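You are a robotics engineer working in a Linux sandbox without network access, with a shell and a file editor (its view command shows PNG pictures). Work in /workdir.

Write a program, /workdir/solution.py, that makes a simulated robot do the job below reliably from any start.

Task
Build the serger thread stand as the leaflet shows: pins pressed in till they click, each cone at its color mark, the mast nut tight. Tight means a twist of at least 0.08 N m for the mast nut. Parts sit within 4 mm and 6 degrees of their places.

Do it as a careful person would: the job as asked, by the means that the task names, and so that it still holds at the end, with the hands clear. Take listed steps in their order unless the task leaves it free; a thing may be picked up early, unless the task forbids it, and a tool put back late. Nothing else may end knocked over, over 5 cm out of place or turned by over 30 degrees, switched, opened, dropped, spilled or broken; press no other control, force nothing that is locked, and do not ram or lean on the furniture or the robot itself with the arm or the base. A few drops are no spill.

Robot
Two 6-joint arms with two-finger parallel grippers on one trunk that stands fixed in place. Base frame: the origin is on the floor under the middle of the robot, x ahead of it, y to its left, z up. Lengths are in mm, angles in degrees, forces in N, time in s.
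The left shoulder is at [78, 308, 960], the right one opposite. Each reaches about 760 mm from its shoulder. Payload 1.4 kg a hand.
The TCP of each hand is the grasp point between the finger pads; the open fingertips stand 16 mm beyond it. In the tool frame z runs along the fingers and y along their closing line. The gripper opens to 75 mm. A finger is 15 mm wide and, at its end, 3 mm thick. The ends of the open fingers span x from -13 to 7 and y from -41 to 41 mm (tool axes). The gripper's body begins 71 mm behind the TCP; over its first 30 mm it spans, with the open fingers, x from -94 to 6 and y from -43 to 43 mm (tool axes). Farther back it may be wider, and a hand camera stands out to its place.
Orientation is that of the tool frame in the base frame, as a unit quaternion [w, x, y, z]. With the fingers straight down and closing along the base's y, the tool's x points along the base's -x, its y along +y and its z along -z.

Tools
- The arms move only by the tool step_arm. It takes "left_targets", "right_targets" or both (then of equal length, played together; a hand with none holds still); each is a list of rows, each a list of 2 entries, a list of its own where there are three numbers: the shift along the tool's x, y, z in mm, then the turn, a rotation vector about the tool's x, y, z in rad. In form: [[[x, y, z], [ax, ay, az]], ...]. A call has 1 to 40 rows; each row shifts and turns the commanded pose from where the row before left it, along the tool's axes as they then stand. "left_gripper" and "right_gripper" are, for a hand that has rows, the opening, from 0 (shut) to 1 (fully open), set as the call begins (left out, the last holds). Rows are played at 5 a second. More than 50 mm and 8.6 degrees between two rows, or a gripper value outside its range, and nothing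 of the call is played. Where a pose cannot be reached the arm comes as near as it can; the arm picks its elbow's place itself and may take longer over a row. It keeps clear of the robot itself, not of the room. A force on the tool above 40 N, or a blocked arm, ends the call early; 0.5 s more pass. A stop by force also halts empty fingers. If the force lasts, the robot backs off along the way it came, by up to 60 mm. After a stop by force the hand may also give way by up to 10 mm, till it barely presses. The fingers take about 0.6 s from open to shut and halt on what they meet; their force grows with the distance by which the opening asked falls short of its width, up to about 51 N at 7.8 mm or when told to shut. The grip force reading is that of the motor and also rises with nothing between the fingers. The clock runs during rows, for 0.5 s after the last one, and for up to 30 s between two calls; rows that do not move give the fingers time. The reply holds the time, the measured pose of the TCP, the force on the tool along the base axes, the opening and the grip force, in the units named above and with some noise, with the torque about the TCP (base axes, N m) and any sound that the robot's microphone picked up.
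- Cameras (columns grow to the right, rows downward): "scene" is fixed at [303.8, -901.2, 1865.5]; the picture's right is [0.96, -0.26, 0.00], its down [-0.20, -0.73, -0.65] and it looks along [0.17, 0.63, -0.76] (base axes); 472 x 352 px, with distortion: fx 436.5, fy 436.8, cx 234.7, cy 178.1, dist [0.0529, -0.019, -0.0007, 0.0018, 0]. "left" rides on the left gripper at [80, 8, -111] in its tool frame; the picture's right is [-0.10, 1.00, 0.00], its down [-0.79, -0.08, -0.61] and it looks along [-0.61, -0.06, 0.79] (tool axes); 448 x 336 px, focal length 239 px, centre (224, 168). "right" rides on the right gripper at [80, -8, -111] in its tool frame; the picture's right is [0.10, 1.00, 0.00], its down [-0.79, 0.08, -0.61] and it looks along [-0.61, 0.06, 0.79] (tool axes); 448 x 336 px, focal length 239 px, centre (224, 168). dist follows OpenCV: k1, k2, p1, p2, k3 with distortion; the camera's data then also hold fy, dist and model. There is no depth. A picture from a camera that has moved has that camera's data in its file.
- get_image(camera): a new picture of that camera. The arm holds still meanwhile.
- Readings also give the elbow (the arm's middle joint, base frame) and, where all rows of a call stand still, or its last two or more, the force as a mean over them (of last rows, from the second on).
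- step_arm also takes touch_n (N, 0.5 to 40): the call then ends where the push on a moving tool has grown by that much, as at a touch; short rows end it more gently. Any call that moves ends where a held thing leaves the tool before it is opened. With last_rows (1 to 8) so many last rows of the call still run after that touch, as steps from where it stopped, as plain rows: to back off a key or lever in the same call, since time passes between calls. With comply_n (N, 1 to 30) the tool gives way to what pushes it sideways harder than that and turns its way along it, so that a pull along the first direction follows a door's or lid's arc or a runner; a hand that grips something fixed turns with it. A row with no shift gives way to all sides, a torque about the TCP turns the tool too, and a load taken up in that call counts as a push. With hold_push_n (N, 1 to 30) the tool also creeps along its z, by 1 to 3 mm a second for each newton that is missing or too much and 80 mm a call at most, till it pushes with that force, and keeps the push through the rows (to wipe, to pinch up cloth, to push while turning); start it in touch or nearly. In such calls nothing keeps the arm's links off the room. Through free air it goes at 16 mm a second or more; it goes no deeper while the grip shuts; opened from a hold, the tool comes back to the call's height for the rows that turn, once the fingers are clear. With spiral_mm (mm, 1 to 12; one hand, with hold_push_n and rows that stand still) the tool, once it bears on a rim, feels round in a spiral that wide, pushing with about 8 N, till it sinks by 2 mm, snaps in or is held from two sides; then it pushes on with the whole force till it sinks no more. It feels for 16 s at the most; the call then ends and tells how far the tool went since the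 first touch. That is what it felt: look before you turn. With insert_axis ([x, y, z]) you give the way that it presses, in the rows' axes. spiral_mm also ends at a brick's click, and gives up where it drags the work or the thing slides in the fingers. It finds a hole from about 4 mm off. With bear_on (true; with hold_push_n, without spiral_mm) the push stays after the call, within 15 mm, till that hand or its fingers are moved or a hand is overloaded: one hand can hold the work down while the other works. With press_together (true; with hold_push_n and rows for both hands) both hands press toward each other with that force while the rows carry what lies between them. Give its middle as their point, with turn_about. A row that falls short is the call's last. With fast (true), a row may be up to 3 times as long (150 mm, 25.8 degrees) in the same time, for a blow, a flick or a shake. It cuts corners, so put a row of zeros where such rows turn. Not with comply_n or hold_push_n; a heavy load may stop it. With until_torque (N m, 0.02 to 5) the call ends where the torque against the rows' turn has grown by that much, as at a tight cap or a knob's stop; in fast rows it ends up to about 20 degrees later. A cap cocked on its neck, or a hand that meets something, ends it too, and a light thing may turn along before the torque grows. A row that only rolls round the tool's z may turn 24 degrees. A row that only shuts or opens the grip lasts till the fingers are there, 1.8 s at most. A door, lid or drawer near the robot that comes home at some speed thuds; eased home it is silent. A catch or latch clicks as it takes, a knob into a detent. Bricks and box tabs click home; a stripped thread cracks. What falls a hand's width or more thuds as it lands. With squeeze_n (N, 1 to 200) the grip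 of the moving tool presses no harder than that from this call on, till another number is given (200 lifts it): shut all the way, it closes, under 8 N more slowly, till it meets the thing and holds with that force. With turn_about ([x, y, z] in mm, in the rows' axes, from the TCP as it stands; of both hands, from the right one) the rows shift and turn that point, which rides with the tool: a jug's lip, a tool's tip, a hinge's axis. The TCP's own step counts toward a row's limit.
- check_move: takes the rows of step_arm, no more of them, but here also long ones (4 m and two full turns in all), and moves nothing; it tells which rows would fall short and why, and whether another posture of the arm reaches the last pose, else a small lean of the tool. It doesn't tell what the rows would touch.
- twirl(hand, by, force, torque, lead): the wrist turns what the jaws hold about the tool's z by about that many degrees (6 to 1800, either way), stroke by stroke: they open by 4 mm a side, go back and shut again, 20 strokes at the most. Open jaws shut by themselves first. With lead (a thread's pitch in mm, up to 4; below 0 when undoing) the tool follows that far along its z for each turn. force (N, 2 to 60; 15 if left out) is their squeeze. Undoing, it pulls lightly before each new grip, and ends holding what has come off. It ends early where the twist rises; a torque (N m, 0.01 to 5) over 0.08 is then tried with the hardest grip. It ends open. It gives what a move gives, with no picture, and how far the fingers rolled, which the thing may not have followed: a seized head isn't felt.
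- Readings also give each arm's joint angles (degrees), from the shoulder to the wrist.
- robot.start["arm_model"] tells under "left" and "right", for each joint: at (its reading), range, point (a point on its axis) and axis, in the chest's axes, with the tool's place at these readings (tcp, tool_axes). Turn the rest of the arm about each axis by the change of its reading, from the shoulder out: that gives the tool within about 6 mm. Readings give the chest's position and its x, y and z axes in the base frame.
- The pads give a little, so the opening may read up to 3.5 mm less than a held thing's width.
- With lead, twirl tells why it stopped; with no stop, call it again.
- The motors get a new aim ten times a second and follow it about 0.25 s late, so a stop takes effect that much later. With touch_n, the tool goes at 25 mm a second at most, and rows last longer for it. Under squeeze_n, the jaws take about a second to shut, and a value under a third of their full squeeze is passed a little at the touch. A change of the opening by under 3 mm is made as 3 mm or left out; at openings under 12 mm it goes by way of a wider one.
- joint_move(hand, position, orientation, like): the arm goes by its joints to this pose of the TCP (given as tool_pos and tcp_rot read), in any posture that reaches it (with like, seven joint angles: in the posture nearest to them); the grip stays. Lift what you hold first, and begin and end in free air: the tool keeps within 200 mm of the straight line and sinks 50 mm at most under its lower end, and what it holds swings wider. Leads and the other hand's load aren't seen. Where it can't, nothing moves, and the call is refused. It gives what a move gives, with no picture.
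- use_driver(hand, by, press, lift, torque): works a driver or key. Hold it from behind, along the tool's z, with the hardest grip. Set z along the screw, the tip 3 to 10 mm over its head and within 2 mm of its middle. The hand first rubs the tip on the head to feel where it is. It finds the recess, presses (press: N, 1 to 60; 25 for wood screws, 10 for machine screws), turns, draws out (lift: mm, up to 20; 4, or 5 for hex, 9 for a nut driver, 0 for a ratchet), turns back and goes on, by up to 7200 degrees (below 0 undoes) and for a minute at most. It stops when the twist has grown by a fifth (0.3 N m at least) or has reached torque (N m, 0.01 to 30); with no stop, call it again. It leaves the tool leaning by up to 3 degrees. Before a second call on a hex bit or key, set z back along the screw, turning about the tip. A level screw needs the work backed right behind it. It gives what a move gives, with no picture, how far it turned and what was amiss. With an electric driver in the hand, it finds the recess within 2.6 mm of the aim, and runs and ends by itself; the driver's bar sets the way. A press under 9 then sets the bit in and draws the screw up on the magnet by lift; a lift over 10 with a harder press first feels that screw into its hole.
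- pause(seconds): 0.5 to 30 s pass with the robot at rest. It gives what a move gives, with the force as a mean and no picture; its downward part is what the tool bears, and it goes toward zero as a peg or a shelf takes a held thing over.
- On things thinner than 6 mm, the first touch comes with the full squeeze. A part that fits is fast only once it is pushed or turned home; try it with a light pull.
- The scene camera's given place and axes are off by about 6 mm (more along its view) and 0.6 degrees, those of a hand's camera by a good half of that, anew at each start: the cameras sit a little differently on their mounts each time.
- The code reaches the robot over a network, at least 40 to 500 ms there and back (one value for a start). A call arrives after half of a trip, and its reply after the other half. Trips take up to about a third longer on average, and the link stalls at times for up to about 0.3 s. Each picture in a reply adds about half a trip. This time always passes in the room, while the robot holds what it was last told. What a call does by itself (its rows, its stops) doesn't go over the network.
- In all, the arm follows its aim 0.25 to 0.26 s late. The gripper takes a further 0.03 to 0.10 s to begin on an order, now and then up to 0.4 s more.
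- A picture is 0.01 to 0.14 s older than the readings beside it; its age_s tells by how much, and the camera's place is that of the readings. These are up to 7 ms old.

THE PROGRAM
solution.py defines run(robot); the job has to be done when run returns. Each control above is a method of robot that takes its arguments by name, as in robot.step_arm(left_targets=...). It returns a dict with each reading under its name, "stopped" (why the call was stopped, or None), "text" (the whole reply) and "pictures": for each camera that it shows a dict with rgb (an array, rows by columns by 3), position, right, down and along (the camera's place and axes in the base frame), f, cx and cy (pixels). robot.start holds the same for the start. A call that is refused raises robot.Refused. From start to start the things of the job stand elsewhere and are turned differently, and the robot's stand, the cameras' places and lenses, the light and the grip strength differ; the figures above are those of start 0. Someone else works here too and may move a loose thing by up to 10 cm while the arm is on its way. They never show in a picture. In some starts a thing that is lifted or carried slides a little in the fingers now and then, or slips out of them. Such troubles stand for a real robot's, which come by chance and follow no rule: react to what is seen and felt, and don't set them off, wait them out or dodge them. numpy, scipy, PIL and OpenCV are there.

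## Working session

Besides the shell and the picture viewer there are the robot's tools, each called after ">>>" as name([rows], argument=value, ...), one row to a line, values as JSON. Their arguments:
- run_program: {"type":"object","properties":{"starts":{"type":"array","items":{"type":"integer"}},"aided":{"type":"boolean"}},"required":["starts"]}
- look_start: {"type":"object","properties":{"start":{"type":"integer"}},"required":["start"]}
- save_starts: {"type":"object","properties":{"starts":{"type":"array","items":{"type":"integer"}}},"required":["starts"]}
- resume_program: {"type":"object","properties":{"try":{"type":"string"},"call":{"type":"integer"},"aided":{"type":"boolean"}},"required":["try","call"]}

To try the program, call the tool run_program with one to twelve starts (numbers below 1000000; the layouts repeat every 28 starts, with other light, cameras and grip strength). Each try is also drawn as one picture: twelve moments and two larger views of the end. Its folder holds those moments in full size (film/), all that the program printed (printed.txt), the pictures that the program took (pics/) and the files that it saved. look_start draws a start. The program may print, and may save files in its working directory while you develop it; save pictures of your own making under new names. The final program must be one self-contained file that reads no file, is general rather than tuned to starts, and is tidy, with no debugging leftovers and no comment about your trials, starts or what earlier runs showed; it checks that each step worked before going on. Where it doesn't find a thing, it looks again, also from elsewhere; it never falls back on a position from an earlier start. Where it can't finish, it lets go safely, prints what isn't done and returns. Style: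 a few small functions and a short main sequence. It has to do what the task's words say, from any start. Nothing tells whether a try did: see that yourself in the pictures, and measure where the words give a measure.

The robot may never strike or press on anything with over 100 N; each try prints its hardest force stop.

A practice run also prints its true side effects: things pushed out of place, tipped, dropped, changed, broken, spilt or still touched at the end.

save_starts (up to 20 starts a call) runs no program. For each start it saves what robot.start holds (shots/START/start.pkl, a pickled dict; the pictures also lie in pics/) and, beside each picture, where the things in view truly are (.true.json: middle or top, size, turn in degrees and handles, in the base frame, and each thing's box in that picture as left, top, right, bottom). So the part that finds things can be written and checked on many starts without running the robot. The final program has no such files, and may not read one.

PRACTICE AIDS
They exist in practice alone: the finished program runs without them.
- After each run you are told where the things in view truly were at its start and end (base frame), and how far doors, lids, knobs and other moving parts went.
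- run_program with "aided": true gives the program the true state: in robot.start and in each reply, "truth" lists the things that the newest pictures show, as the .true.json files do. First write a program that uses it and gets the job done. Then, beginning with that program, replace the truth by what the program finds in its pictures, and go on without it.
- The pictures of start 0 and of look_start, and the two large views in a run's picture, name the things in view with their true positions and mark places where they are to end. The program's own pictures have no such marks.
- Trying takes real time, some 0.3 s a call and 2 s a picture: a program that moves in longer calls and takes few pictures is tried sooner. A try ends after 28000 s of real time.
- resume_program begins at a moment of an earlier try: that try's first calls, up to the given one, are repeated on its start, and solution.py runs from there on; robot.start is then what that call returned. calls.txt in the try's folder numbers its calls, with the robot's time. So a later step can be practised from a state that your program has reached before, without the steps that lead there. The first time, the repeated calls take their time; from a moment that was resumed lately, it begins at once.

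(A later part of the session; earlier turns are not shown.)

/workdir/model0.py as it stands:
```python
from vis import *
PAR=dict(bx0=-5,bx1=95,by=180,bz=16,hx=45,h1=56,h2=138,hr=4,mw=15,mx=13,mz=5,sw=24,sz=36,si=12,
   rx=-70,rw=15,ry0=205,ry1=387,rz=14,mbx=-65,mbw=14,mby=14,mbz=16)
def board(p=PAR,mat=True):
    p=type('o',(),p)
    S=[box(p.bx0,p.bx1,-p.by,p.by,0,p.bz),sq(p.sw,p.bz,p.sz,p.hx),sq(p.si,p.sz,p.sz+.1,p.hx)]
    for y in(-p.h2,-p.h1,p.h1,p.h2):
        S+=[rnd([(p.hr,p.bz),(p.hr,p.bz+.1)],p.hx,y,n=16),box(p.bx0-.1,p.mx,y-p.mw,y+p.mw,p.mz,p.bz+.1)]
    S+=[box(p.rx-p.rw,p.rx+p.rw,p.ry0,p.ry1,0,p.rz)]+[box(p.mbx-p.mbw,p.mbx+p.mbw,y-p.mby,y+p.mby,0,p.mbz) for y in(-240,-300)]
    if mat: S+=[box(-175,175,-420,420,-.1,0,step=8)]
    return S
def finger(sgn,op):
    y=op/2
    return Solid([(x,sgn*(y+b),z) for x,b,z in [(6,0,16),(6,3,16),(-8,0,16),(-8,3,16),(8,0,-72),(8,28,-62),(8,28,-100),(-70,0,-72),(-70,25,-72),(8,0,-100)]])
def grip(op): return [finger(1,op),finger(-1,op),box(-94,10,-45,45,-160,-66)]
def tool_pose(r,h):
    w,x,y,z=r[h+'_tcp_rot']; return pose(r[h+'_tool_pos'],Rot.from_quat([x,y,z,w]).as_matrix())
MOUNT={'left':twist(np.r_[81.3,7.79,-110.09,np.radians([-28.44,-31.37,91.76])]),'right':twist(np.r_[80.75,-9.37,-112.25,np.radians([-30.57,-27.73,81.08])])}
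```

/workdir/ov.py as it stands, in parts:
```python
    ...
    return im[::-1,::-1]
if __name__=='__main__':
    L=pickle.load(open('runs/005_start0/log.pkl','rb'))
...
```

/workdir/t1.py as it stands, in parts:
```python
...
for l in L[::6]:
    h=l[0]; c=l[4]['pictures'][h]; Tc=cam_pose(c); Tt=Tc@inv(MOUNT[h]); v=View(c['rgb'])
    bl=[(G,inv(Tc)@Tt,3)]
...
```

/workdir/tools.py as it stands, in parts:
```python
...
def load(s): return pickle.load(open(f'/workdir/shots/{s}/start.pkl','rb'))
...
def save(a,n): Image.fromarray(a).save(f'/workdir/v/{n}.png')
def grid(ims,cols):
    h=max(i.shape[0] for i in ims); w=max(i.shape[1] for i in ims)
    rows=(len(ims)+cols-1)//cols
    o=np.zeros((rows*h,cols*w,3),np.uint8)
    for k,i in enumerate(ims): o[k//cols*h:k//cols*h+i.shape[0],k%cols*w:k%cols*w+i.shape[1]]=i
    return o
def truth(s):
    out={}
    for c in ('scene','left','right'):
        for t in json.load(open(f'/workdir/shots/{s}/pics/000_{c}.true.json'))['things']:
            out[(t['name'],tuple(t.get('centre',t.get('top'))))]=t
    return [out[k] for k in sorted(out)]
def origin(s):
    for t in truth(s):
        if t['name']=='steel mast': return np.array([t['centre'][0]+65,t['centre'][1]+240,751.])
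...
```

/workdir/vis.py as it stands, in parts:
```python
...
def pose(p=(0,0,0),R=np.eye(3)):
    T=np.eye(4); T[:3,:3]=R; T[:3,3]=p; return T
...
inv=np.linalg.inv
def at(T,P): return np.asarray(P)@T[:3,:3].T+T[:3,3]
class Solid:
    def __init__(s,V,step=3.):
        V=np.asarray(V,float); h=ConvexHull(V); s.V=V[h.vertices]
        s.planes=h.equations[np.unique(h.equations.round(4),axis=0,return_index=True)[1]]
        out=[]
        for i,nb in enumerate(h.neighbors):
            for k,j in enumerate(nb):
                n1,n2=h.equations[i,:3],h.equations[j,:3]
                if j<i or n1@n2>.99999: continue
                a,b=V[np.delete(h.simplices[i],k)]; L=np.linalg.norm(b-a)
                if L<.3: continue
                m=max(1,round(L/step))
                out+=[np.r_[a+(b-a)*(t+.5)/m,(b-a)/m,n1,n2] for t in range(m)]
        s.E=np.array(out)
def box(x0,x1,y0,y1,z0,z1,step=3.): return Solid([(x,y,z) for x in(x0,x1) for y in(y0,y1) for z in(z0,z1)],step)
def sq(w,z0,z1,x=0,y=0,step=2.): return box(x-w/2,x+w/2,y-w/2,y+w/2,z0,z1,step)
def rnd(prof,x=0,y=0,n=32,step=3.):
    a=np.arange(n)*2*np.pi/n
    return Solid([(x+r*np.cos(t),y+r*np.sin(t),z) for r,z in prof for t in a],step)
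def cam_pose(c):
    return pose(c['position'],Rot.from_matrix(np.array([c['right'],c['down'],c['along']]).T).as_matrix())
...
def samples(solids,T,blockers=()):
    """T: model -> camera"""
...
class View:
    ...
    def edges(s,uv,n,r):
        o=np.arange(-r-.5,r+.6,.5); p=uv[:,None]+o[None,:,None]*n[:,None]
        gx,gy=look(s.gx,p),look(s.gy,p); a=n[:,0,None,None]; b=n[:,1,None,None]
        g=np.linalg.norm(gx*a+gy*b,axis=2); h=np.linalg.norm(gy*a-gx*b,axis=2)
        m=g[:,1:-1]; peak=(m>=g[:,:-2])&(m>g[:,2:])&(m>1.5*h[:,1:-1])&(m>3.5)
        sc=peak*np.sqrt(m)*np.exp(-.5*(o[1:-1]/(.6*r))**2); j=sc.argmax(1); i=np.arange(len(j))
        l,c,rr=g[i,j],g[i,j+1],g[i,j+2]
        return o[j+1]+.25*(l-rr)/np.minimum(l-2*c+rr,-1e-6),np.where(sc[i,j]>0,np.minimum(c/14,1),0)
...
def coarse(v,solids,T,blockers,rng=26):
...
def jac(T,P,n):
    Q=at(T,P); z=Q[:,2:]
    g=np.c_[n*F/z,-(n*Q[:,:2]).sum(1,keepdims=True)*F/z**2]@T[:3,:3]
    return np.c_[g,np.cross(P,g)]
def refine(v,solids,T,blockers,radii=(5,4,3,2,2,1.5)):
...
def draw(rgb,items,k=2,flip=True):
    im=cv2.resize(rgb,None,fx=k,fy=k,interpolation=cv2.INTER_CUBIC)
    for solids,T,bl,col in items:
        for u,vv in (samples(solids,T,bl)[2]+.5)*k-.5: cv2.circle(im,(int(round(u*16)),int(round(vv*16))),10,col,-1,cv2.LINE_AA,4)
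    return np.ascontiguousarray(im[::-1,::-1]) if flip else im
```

View /workdir/v/a.png

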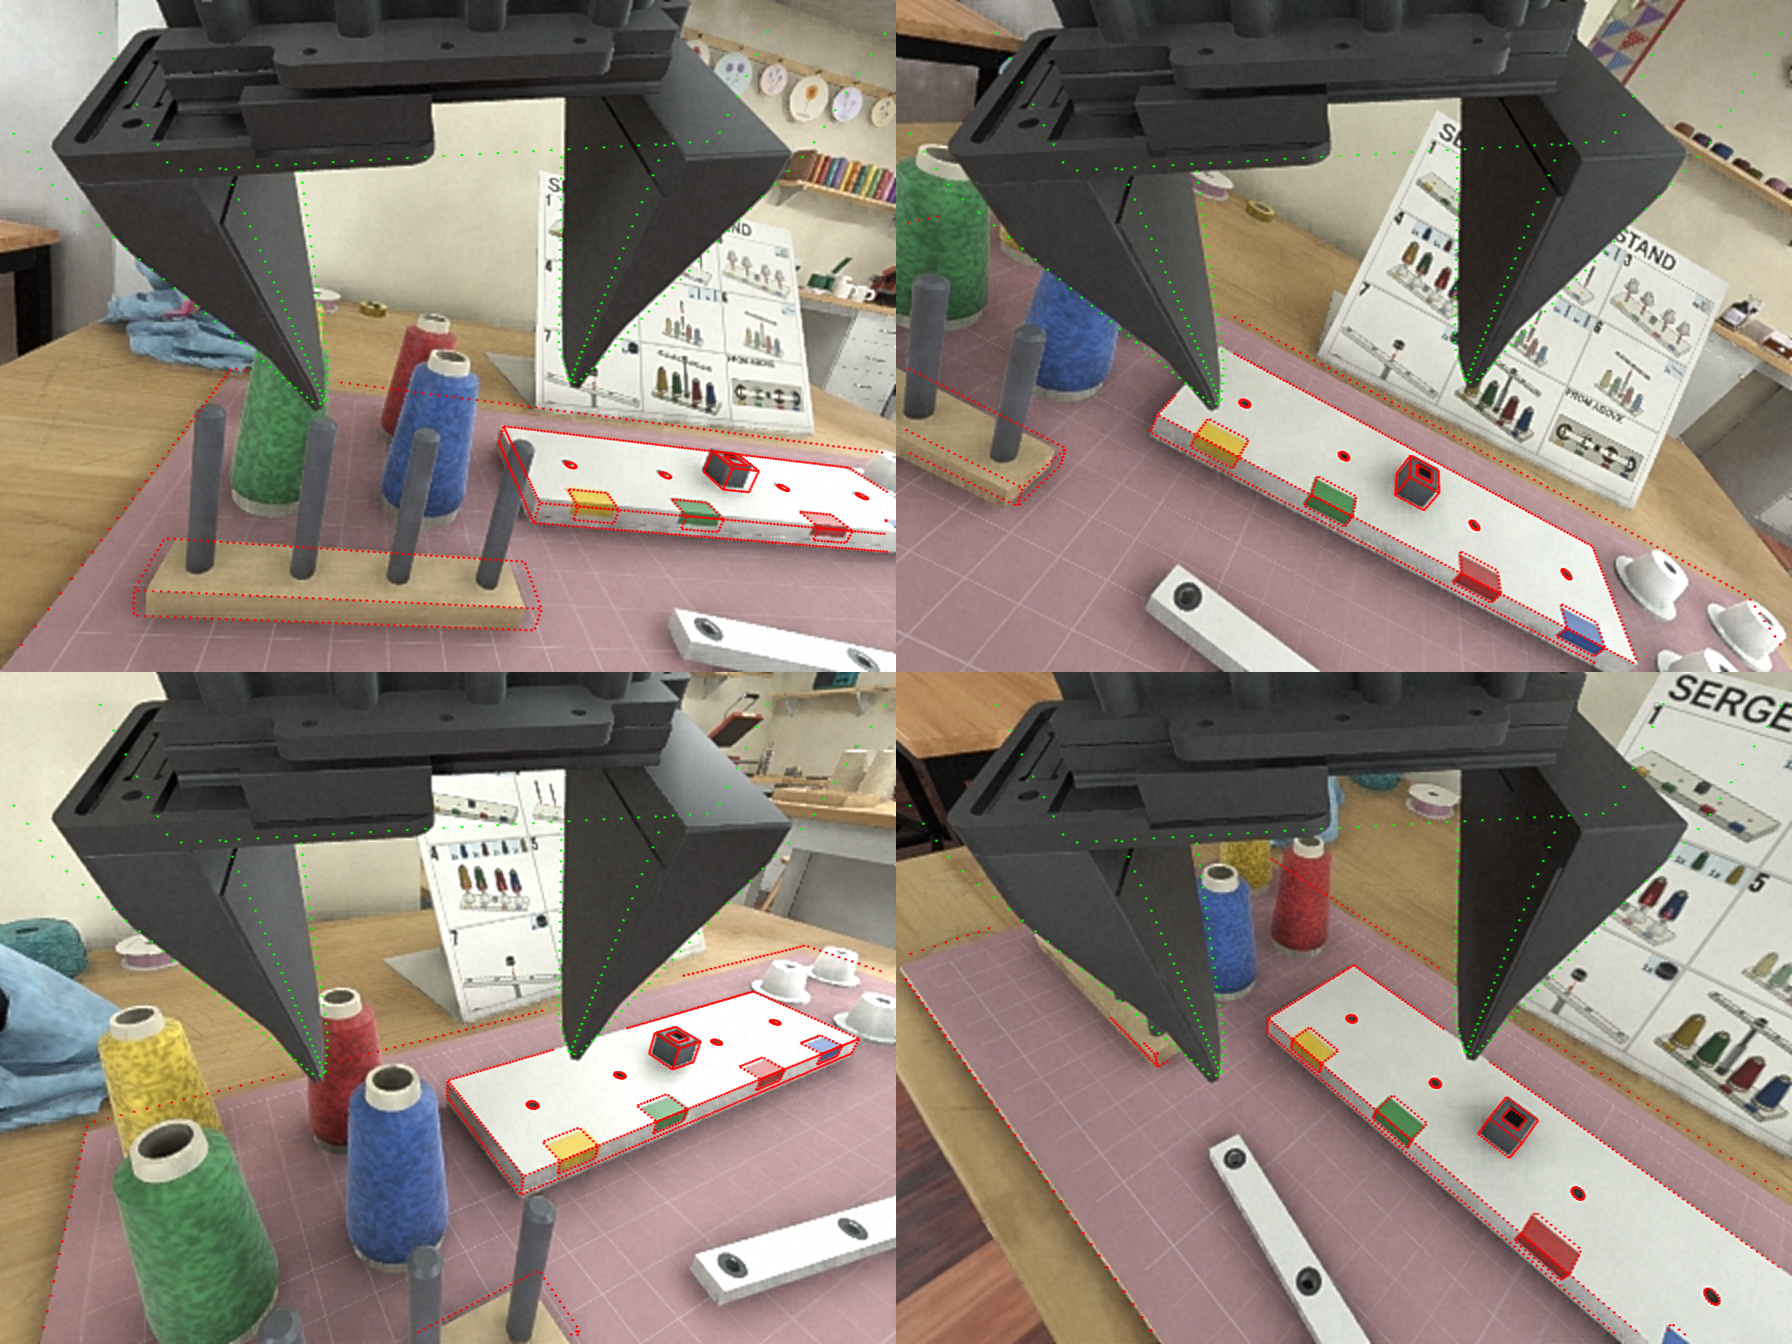

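```bash
cd /workdir; python3 - <<'E'
import re
s=open('vis.py').read()
s=s.replace("V=np.asarray(V,float); h=ConvexHull(V); s.V=V[h.vertices]","V=np.asarray(V,float); s.V0=V\n        if Solid.lazy: return\n        h=ConvexHull(V); s.V=V[h.vertices]; ab=[]")
s=s.replace("class Solid:\n","class Solid:\n    lazy=False\n")
s=s.replace("for t in range(m)]\n        s.E=np.array(out)","for t in range(m)]\n                ab+=[(*np.delete(h.simplices[i],k),(t+.5)/m) for t in range(m)]\n        s.E=np.array(out); s.ab=np.array(ab)")
open('vis.py','w').write(s)
E
cat > ba.py <<'E'
from tools import *; from model0 import *
import sys,os
P0=dict(bx0=-5,bx1=95,by=180,bz=16,hx=45,h1=56,h2=138,hr=4,mw=15,mx=11,mz=7,sw=22,sz=36,si=12,
   rx=-70,rw=14,ry0=209,ry1=383,rz=14,mbx=-65,mbw=14,mby=14,mbz=16,X0=-175,X1=168,Y0=-415,Y1=415,
   pr=6,pz1=91,pr2=4,pz=94, maw=19,maz=110,mai=12, ew=12,ez0=88,ez1=91,efw=20,enw=10,ez2=100,esr=3,ez3=112,
   hfr=29,hfz=3,hr0=21,hr1=17,hz=34,hhr=6.5, c0=25,cz0=7,c1=27.5,c2=19,cz2=93,c3=13.5,c4=12.5,cz4=105,c5=9.5,
   bl=152,bw=10,bh=12,ber=7,bsq=10)
if os.path.exists('par.json'): P0.update(json.load(open('par.json')))
def world(p,things):
    B=board(p,False); p=type('o',(),p)
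    B+=[box(p.X0,p.X1,p.Y0,p.Y1,-.1,0,step=8)]
    for k in range(4): B+=[rnd([(p.pr,p.rz),(p.pr,p.pz1),(p.pr2,p.pz)],-70,227+46*k,n=24)]
    B+=[sq(p.maw,p.mbz,p.maz,-65,-240),sq(p.mai,p.maz,p.maz+.1,-65,-240)]
    B+=[sq(p.ew,p.mbz,p.ez0,-65,-300),sq(p.efw,p.ez0,p.ez1,-65,-300),sq(p.enw,p.ez1,p.ez2,-65,-300),rnd([(p.esr,p.ez2),(p.esr,p.ez3)],-65,-300,n=16)]
    for n,x,y,yaw in things:
        if n=='cone holder': B+=[rnd([(p.hfr,0),(p.hfr,p.hfz)],x,y),rnd([(p.hr0,p.hfz),(p.hr1,p.hz)],x,y),rnd([(p.hhr,p.hz),(p.hhr,p.hz+.1)],x,y,n=16)]
        if n=='serger cone': B+=[rnd([(p.c0,0),(p.c0,p.cz0)],x,y),rnd([(p.c1,p.cz0),(p.c2,p.cz2)],x,y),rnd([(p.c3,p.cz2),(p.c4,p.cz4)],x,y),rnd([(p.c5,p.cz4),(p.c5,p.cz4+.1)],x,y,n=16)]
        if n=='thread guide bar':
            T=pose([x,y,0],Rot.from_euler('z',yaw,degrees=True).as_matrix()); z=Solid.lazy; Solid.lazy=True
            S=[box(-p.bl,p.bl,-p.bw,p.bw,0,p.bh),sq(p.bsq,p.bh,p.bh+.1)]+[rnd([(p.ber,p.bh),(p.ber,p.bh+.1)],u,0,n=16) for u in(-138,-56,56,138)]
            Solid.lazy=z; B+=[Solid(at(T,s.V0)) for s in S]
    return B
def things(s):
    o=origin(s)
    return [(t['name'],t['centre'][0]-o[0],t['centre'][1]-o[1],t['yaw']) for t in truth(s) if t['tilt']==0 and t['foot_top_z'][0]==751 and not (s==0 and t['centre'][:2]==[575,233])]
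def pts(S,ref): return np.vstack([s.V0[r.ab[:,0].astype(int)]*(1-r.ab[:,2:])+s.V0[r.ab[:,1].astype(int)]*r.ab[:,2:] for s,r in zip(S,ref)])
G=grip(75)
def data():
    D=[]
    for s in (0,25,7):
        for l in pickle.load(open(f'runs/005_start{s}/log.pkl','rb')):
            h=l[0]; c=l[4]['pictures'][h]; Tc=cam_pose(c)
            D.append(dict(s=s,h=h,rgb=c['rgb'],Tc=Tc,bl=[(G,inv(MOUNT[h]),4)],r=l[3],cmd=pose(l[1],l[2])))
    return D
if __name__=='__main__':
    D=data(); p=dict(P0); keys=list(p)
    if os.path.exists('poses.pkl'):
        for d,T in zip(D,pickle.load(open('poses.pkl','rb'))): d['T']=T
    for r in map(float,sys.argv[1:]):
        H=np.eye(len(keys))*.5; g=np.zeros(len(keys)); fs=[]
        for s in (0,25,7):
            th=things(s); S=world(p,th); P=pts(S,S); Solid.lazy=True
            dP=np.stack([pts(world({**p,k:p[k]+1},th),S)-P for k in keys],2); Solid.lazy=False
            for d in D:
                if d['s']!=s: continue
                v=View(d['rgb'])
                if 'T' not in d:
                    T,sc=coarse(v,S,inv(d['Tc'])@pose(origin(s)),d['bl']); d['T']=refine(v,S,T,d['bl'])[0]
                T,f,e,_=refine(v,S,d['T'],d['bl'],(r,min(r,2))); d['T']=T; fs.append((f,e))
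                ids,Q,uv,n,w=samples(S,T,d['bl']); dd,c=v.edges(uv,n,r); J=jac(T,Q,n); W=w*c/(1+(dd/(.35*r))**2)**2
                K=np.einsum('ni,nik->nk',J[:,:3],dP[ids])
                A=J.T@(J*W[:,None]); Bm=J.T@(K*W[:,None]); X=np.linalg.solve(A,Bm); K=K-J@X
                H+=K.T@(K*W[:,None]); g+=K.T@(W*dd)
        x=np.linalg.solve(H,g)
        for k,a in zip(keys,x): p[k]=float(p[k]+a*1.3)
        print(r,np.mean(fs,0).round(3),np.min(fs,0).round(2),abs(x).max().round(2),flush=True)
    print({k:round(a,2) for k,a in p.items()})
    json.dump(p,open('par.json','w')); pickle.dump([d['T'] for d in D],open('poses.pkl','wb'))
E
time python3 ba.py 6 6 5 4 3 3 2 2
```

```text
6.0 [0.533 0.307] [0.28 0.22] 3.12
6.0 [0.761 0.228] [0.42 0.16] 1.32
5.0 [0.79  0.212] [0.43 0.14] 1.06
4.0 [0.793 0.21 ] [0.6  0.14] 0.96
3.0 [0.793 0.21 ] [0.59 0.14] 0.71
3.0 [0.794 0.209] [0.59 0.14] 0.75
2.0 [0.794 0.209] [0.59 0.14] 0.43
2.0 [0.794 0.208] [0.59 0.14] 0.54
{'bx0': -5.1, 'bx1': 94.96, 'by': 180.12, 'bz': 18.81, 'hx': 45.0, 'h1': 55.99, 'h2': 137.97, 'hr': 3.89, 'mw': 15.82, 'mx': 9.96, 'mz': 9.2, 'sw': 21.84, 'sz': 40.61, 'si': 11.84, 'rx': -70.21, 'rw': 16.15, 'ry0': 210.58, 'ry1': 380.84, 'rz': 11.38, 'mbx': -65.16, 'mbw': 14.69, 'mby': 14.78, 'mbz': 14.68, 'X0': -175.05, 'X1': 170.0, 'Y0': -416.73, 'Y1': 416.81, 'pr': 5.74, 'pz1': 89.01, 'pr2': 3.96, 'pz': 91.3, 'maw': 18.56, 'maz': 106.93, 'mai': 11.88, 'ew': 11.8, 'ez0': 83.95, 'ez1': 86.71, 'efw': 19.43, 'enw': 9.83, 'ez2': 97.87, 'esr': 2.9, 'ez3': 108.91, 'hfr': 29.13, 'hfz': 0.72, 'hr0': 20.44, 'hr1': 16.99, 'hz': 30.77, 'hhr': 5.58, 'c0': 15.86, 'cz0': 7.18, 'c1': 27.6, 'c2': 19.87, 'cz2': 94.03, 'c3': 13.17, 'c4': 9.91, 'cz4': 102.57, 'c5': 9.47, 'bl': 152.21, 'bw': 10.17, 'bh': 9.09, 'ber': 6.68, 'bsq': 10.12}
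real	4m56.355s
user	7m42.805s
sys	0m6.714s
```

```bash
cd /workdir; export OMP_NUM_THREADS=1 OPENBLAS_NUM_THREADS=1; python3 - <<'E'
import json,pickle
from vis import *
p=json.load(open('par.json'))
for k in 'bz mz sz rz mbz pz1 pz maz ez0 ez1 ez2 ez3 hfz hz cz0 cz2 cz4 bh'.split(): p[k]+=3
p.update(bz0=3,X1=175,Y0=-420,Y1=420,c0=26,cz0=6,c3=13.5,c4=12.5,cz2=96,cz4=105,hfz=3)
json.dump(p,open('par.json','w'))
pickle.dump([T@pose([0,0,-3]) for T in pickle.load(open('poses.pkl','rb'))],open('poses.pkl','wb'))
E
sed -i 's/box(p.bx0,p.bx1,-p.by,p.by,0,p.bz)/box(p.bx0,p.bx1,-p.by,p.by,p.bz0,p.bz)/; s/^PAR=dict(/PAR=dict(bz0=3,/' model0.py; time python3 ba.py 3 2.5 2 2 2
cat > t2.py <<'E'
from ba import *
D=data(); TT=pickle.load(open('poses.pkl','rb')); S=world(P0,things(0))
save(grid([draw(D[i]['rgb'],[(S,TT[i],D[i]['bl'],(255,0,0))],4)[500:] for i in (21,36)],1),'a')
save(grid([draw(D[i]['rgb'],[(S,TT[i],D[i]['bl'],(255,0,0))],4)[500:] for i in (0,51)],1),'b')
E
python3 t2.py
```

```text
3.0 [0.774 0.219] [0.61 0.15] 1.42
2.5 [0.789 0.203] [0.64 0.14] 1.77
2.0 [0.8   0.199] [0.64 0.14] 0.15
2.0 [0.8   0.199] [0.64 0.14] 0.08
2.0 [0.8   0.199] [0.64 0.14] 0.04
{'bx0': -5.12, 'bx1': 95.04, 'by': 180.15, 'bz': 21.73, 'hx': 45.0, 'h1': 56.0, 'h2': 137.99, 'hr': 3.88, 'mw': 15.82, 'mx': 9.96, 'mz': 12.14, 'sw': 21.84, 'sz': 43.55, 'si': 11.85, 'rx': -70.02, 'rw': 16.09, 'ry0': 210.95, 'ry1': 380.98, 'rz': 13.92, 'mbx': -65.0, 'mbw': 14.56, 'mby': 14.6, 'mbz': 17.63, 'X0': -175.19, 'X1': 173.71, 'Y0': -419.03, 'Y1': 418.82, 'pr': 5.73, 'pz1': 91.78, 'pr2': 3.92, 'pz': 94.06, 'maw': 18.56, 'maz': 109.91, 'mai': 11.91, 'ew': 11.81, 'ez0': 86.83, 'ez1': 89.79, 'efw': 19.35, 'enw': 9.86, 'ez2': 100.85, 'esr': 2.95, 'ez3': 111.79, 'hfr': 29.21, 'hfz': 3.91, 'hr0': 20.43, 'hr1': 16.99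, 'hz': 33.92, 'hhr': 5.6, 'c0': 26.14, 'cz0': 9.89, 'c1': 27.5, 'c2': 19.94, 'cz2': 96.61, 'c3': 12.93, 'c4': 12.29, 'cz4': 105.02, 'c5': 9.21, 'bl': 152.04, 'bw': 10.08, 'bh': 11.95, 'ber': 6.67, 'bsq': 10.13, 'bz0': 2.97}
real	1m46.798s
user	1m46.628s
sys	0m0.144s
```

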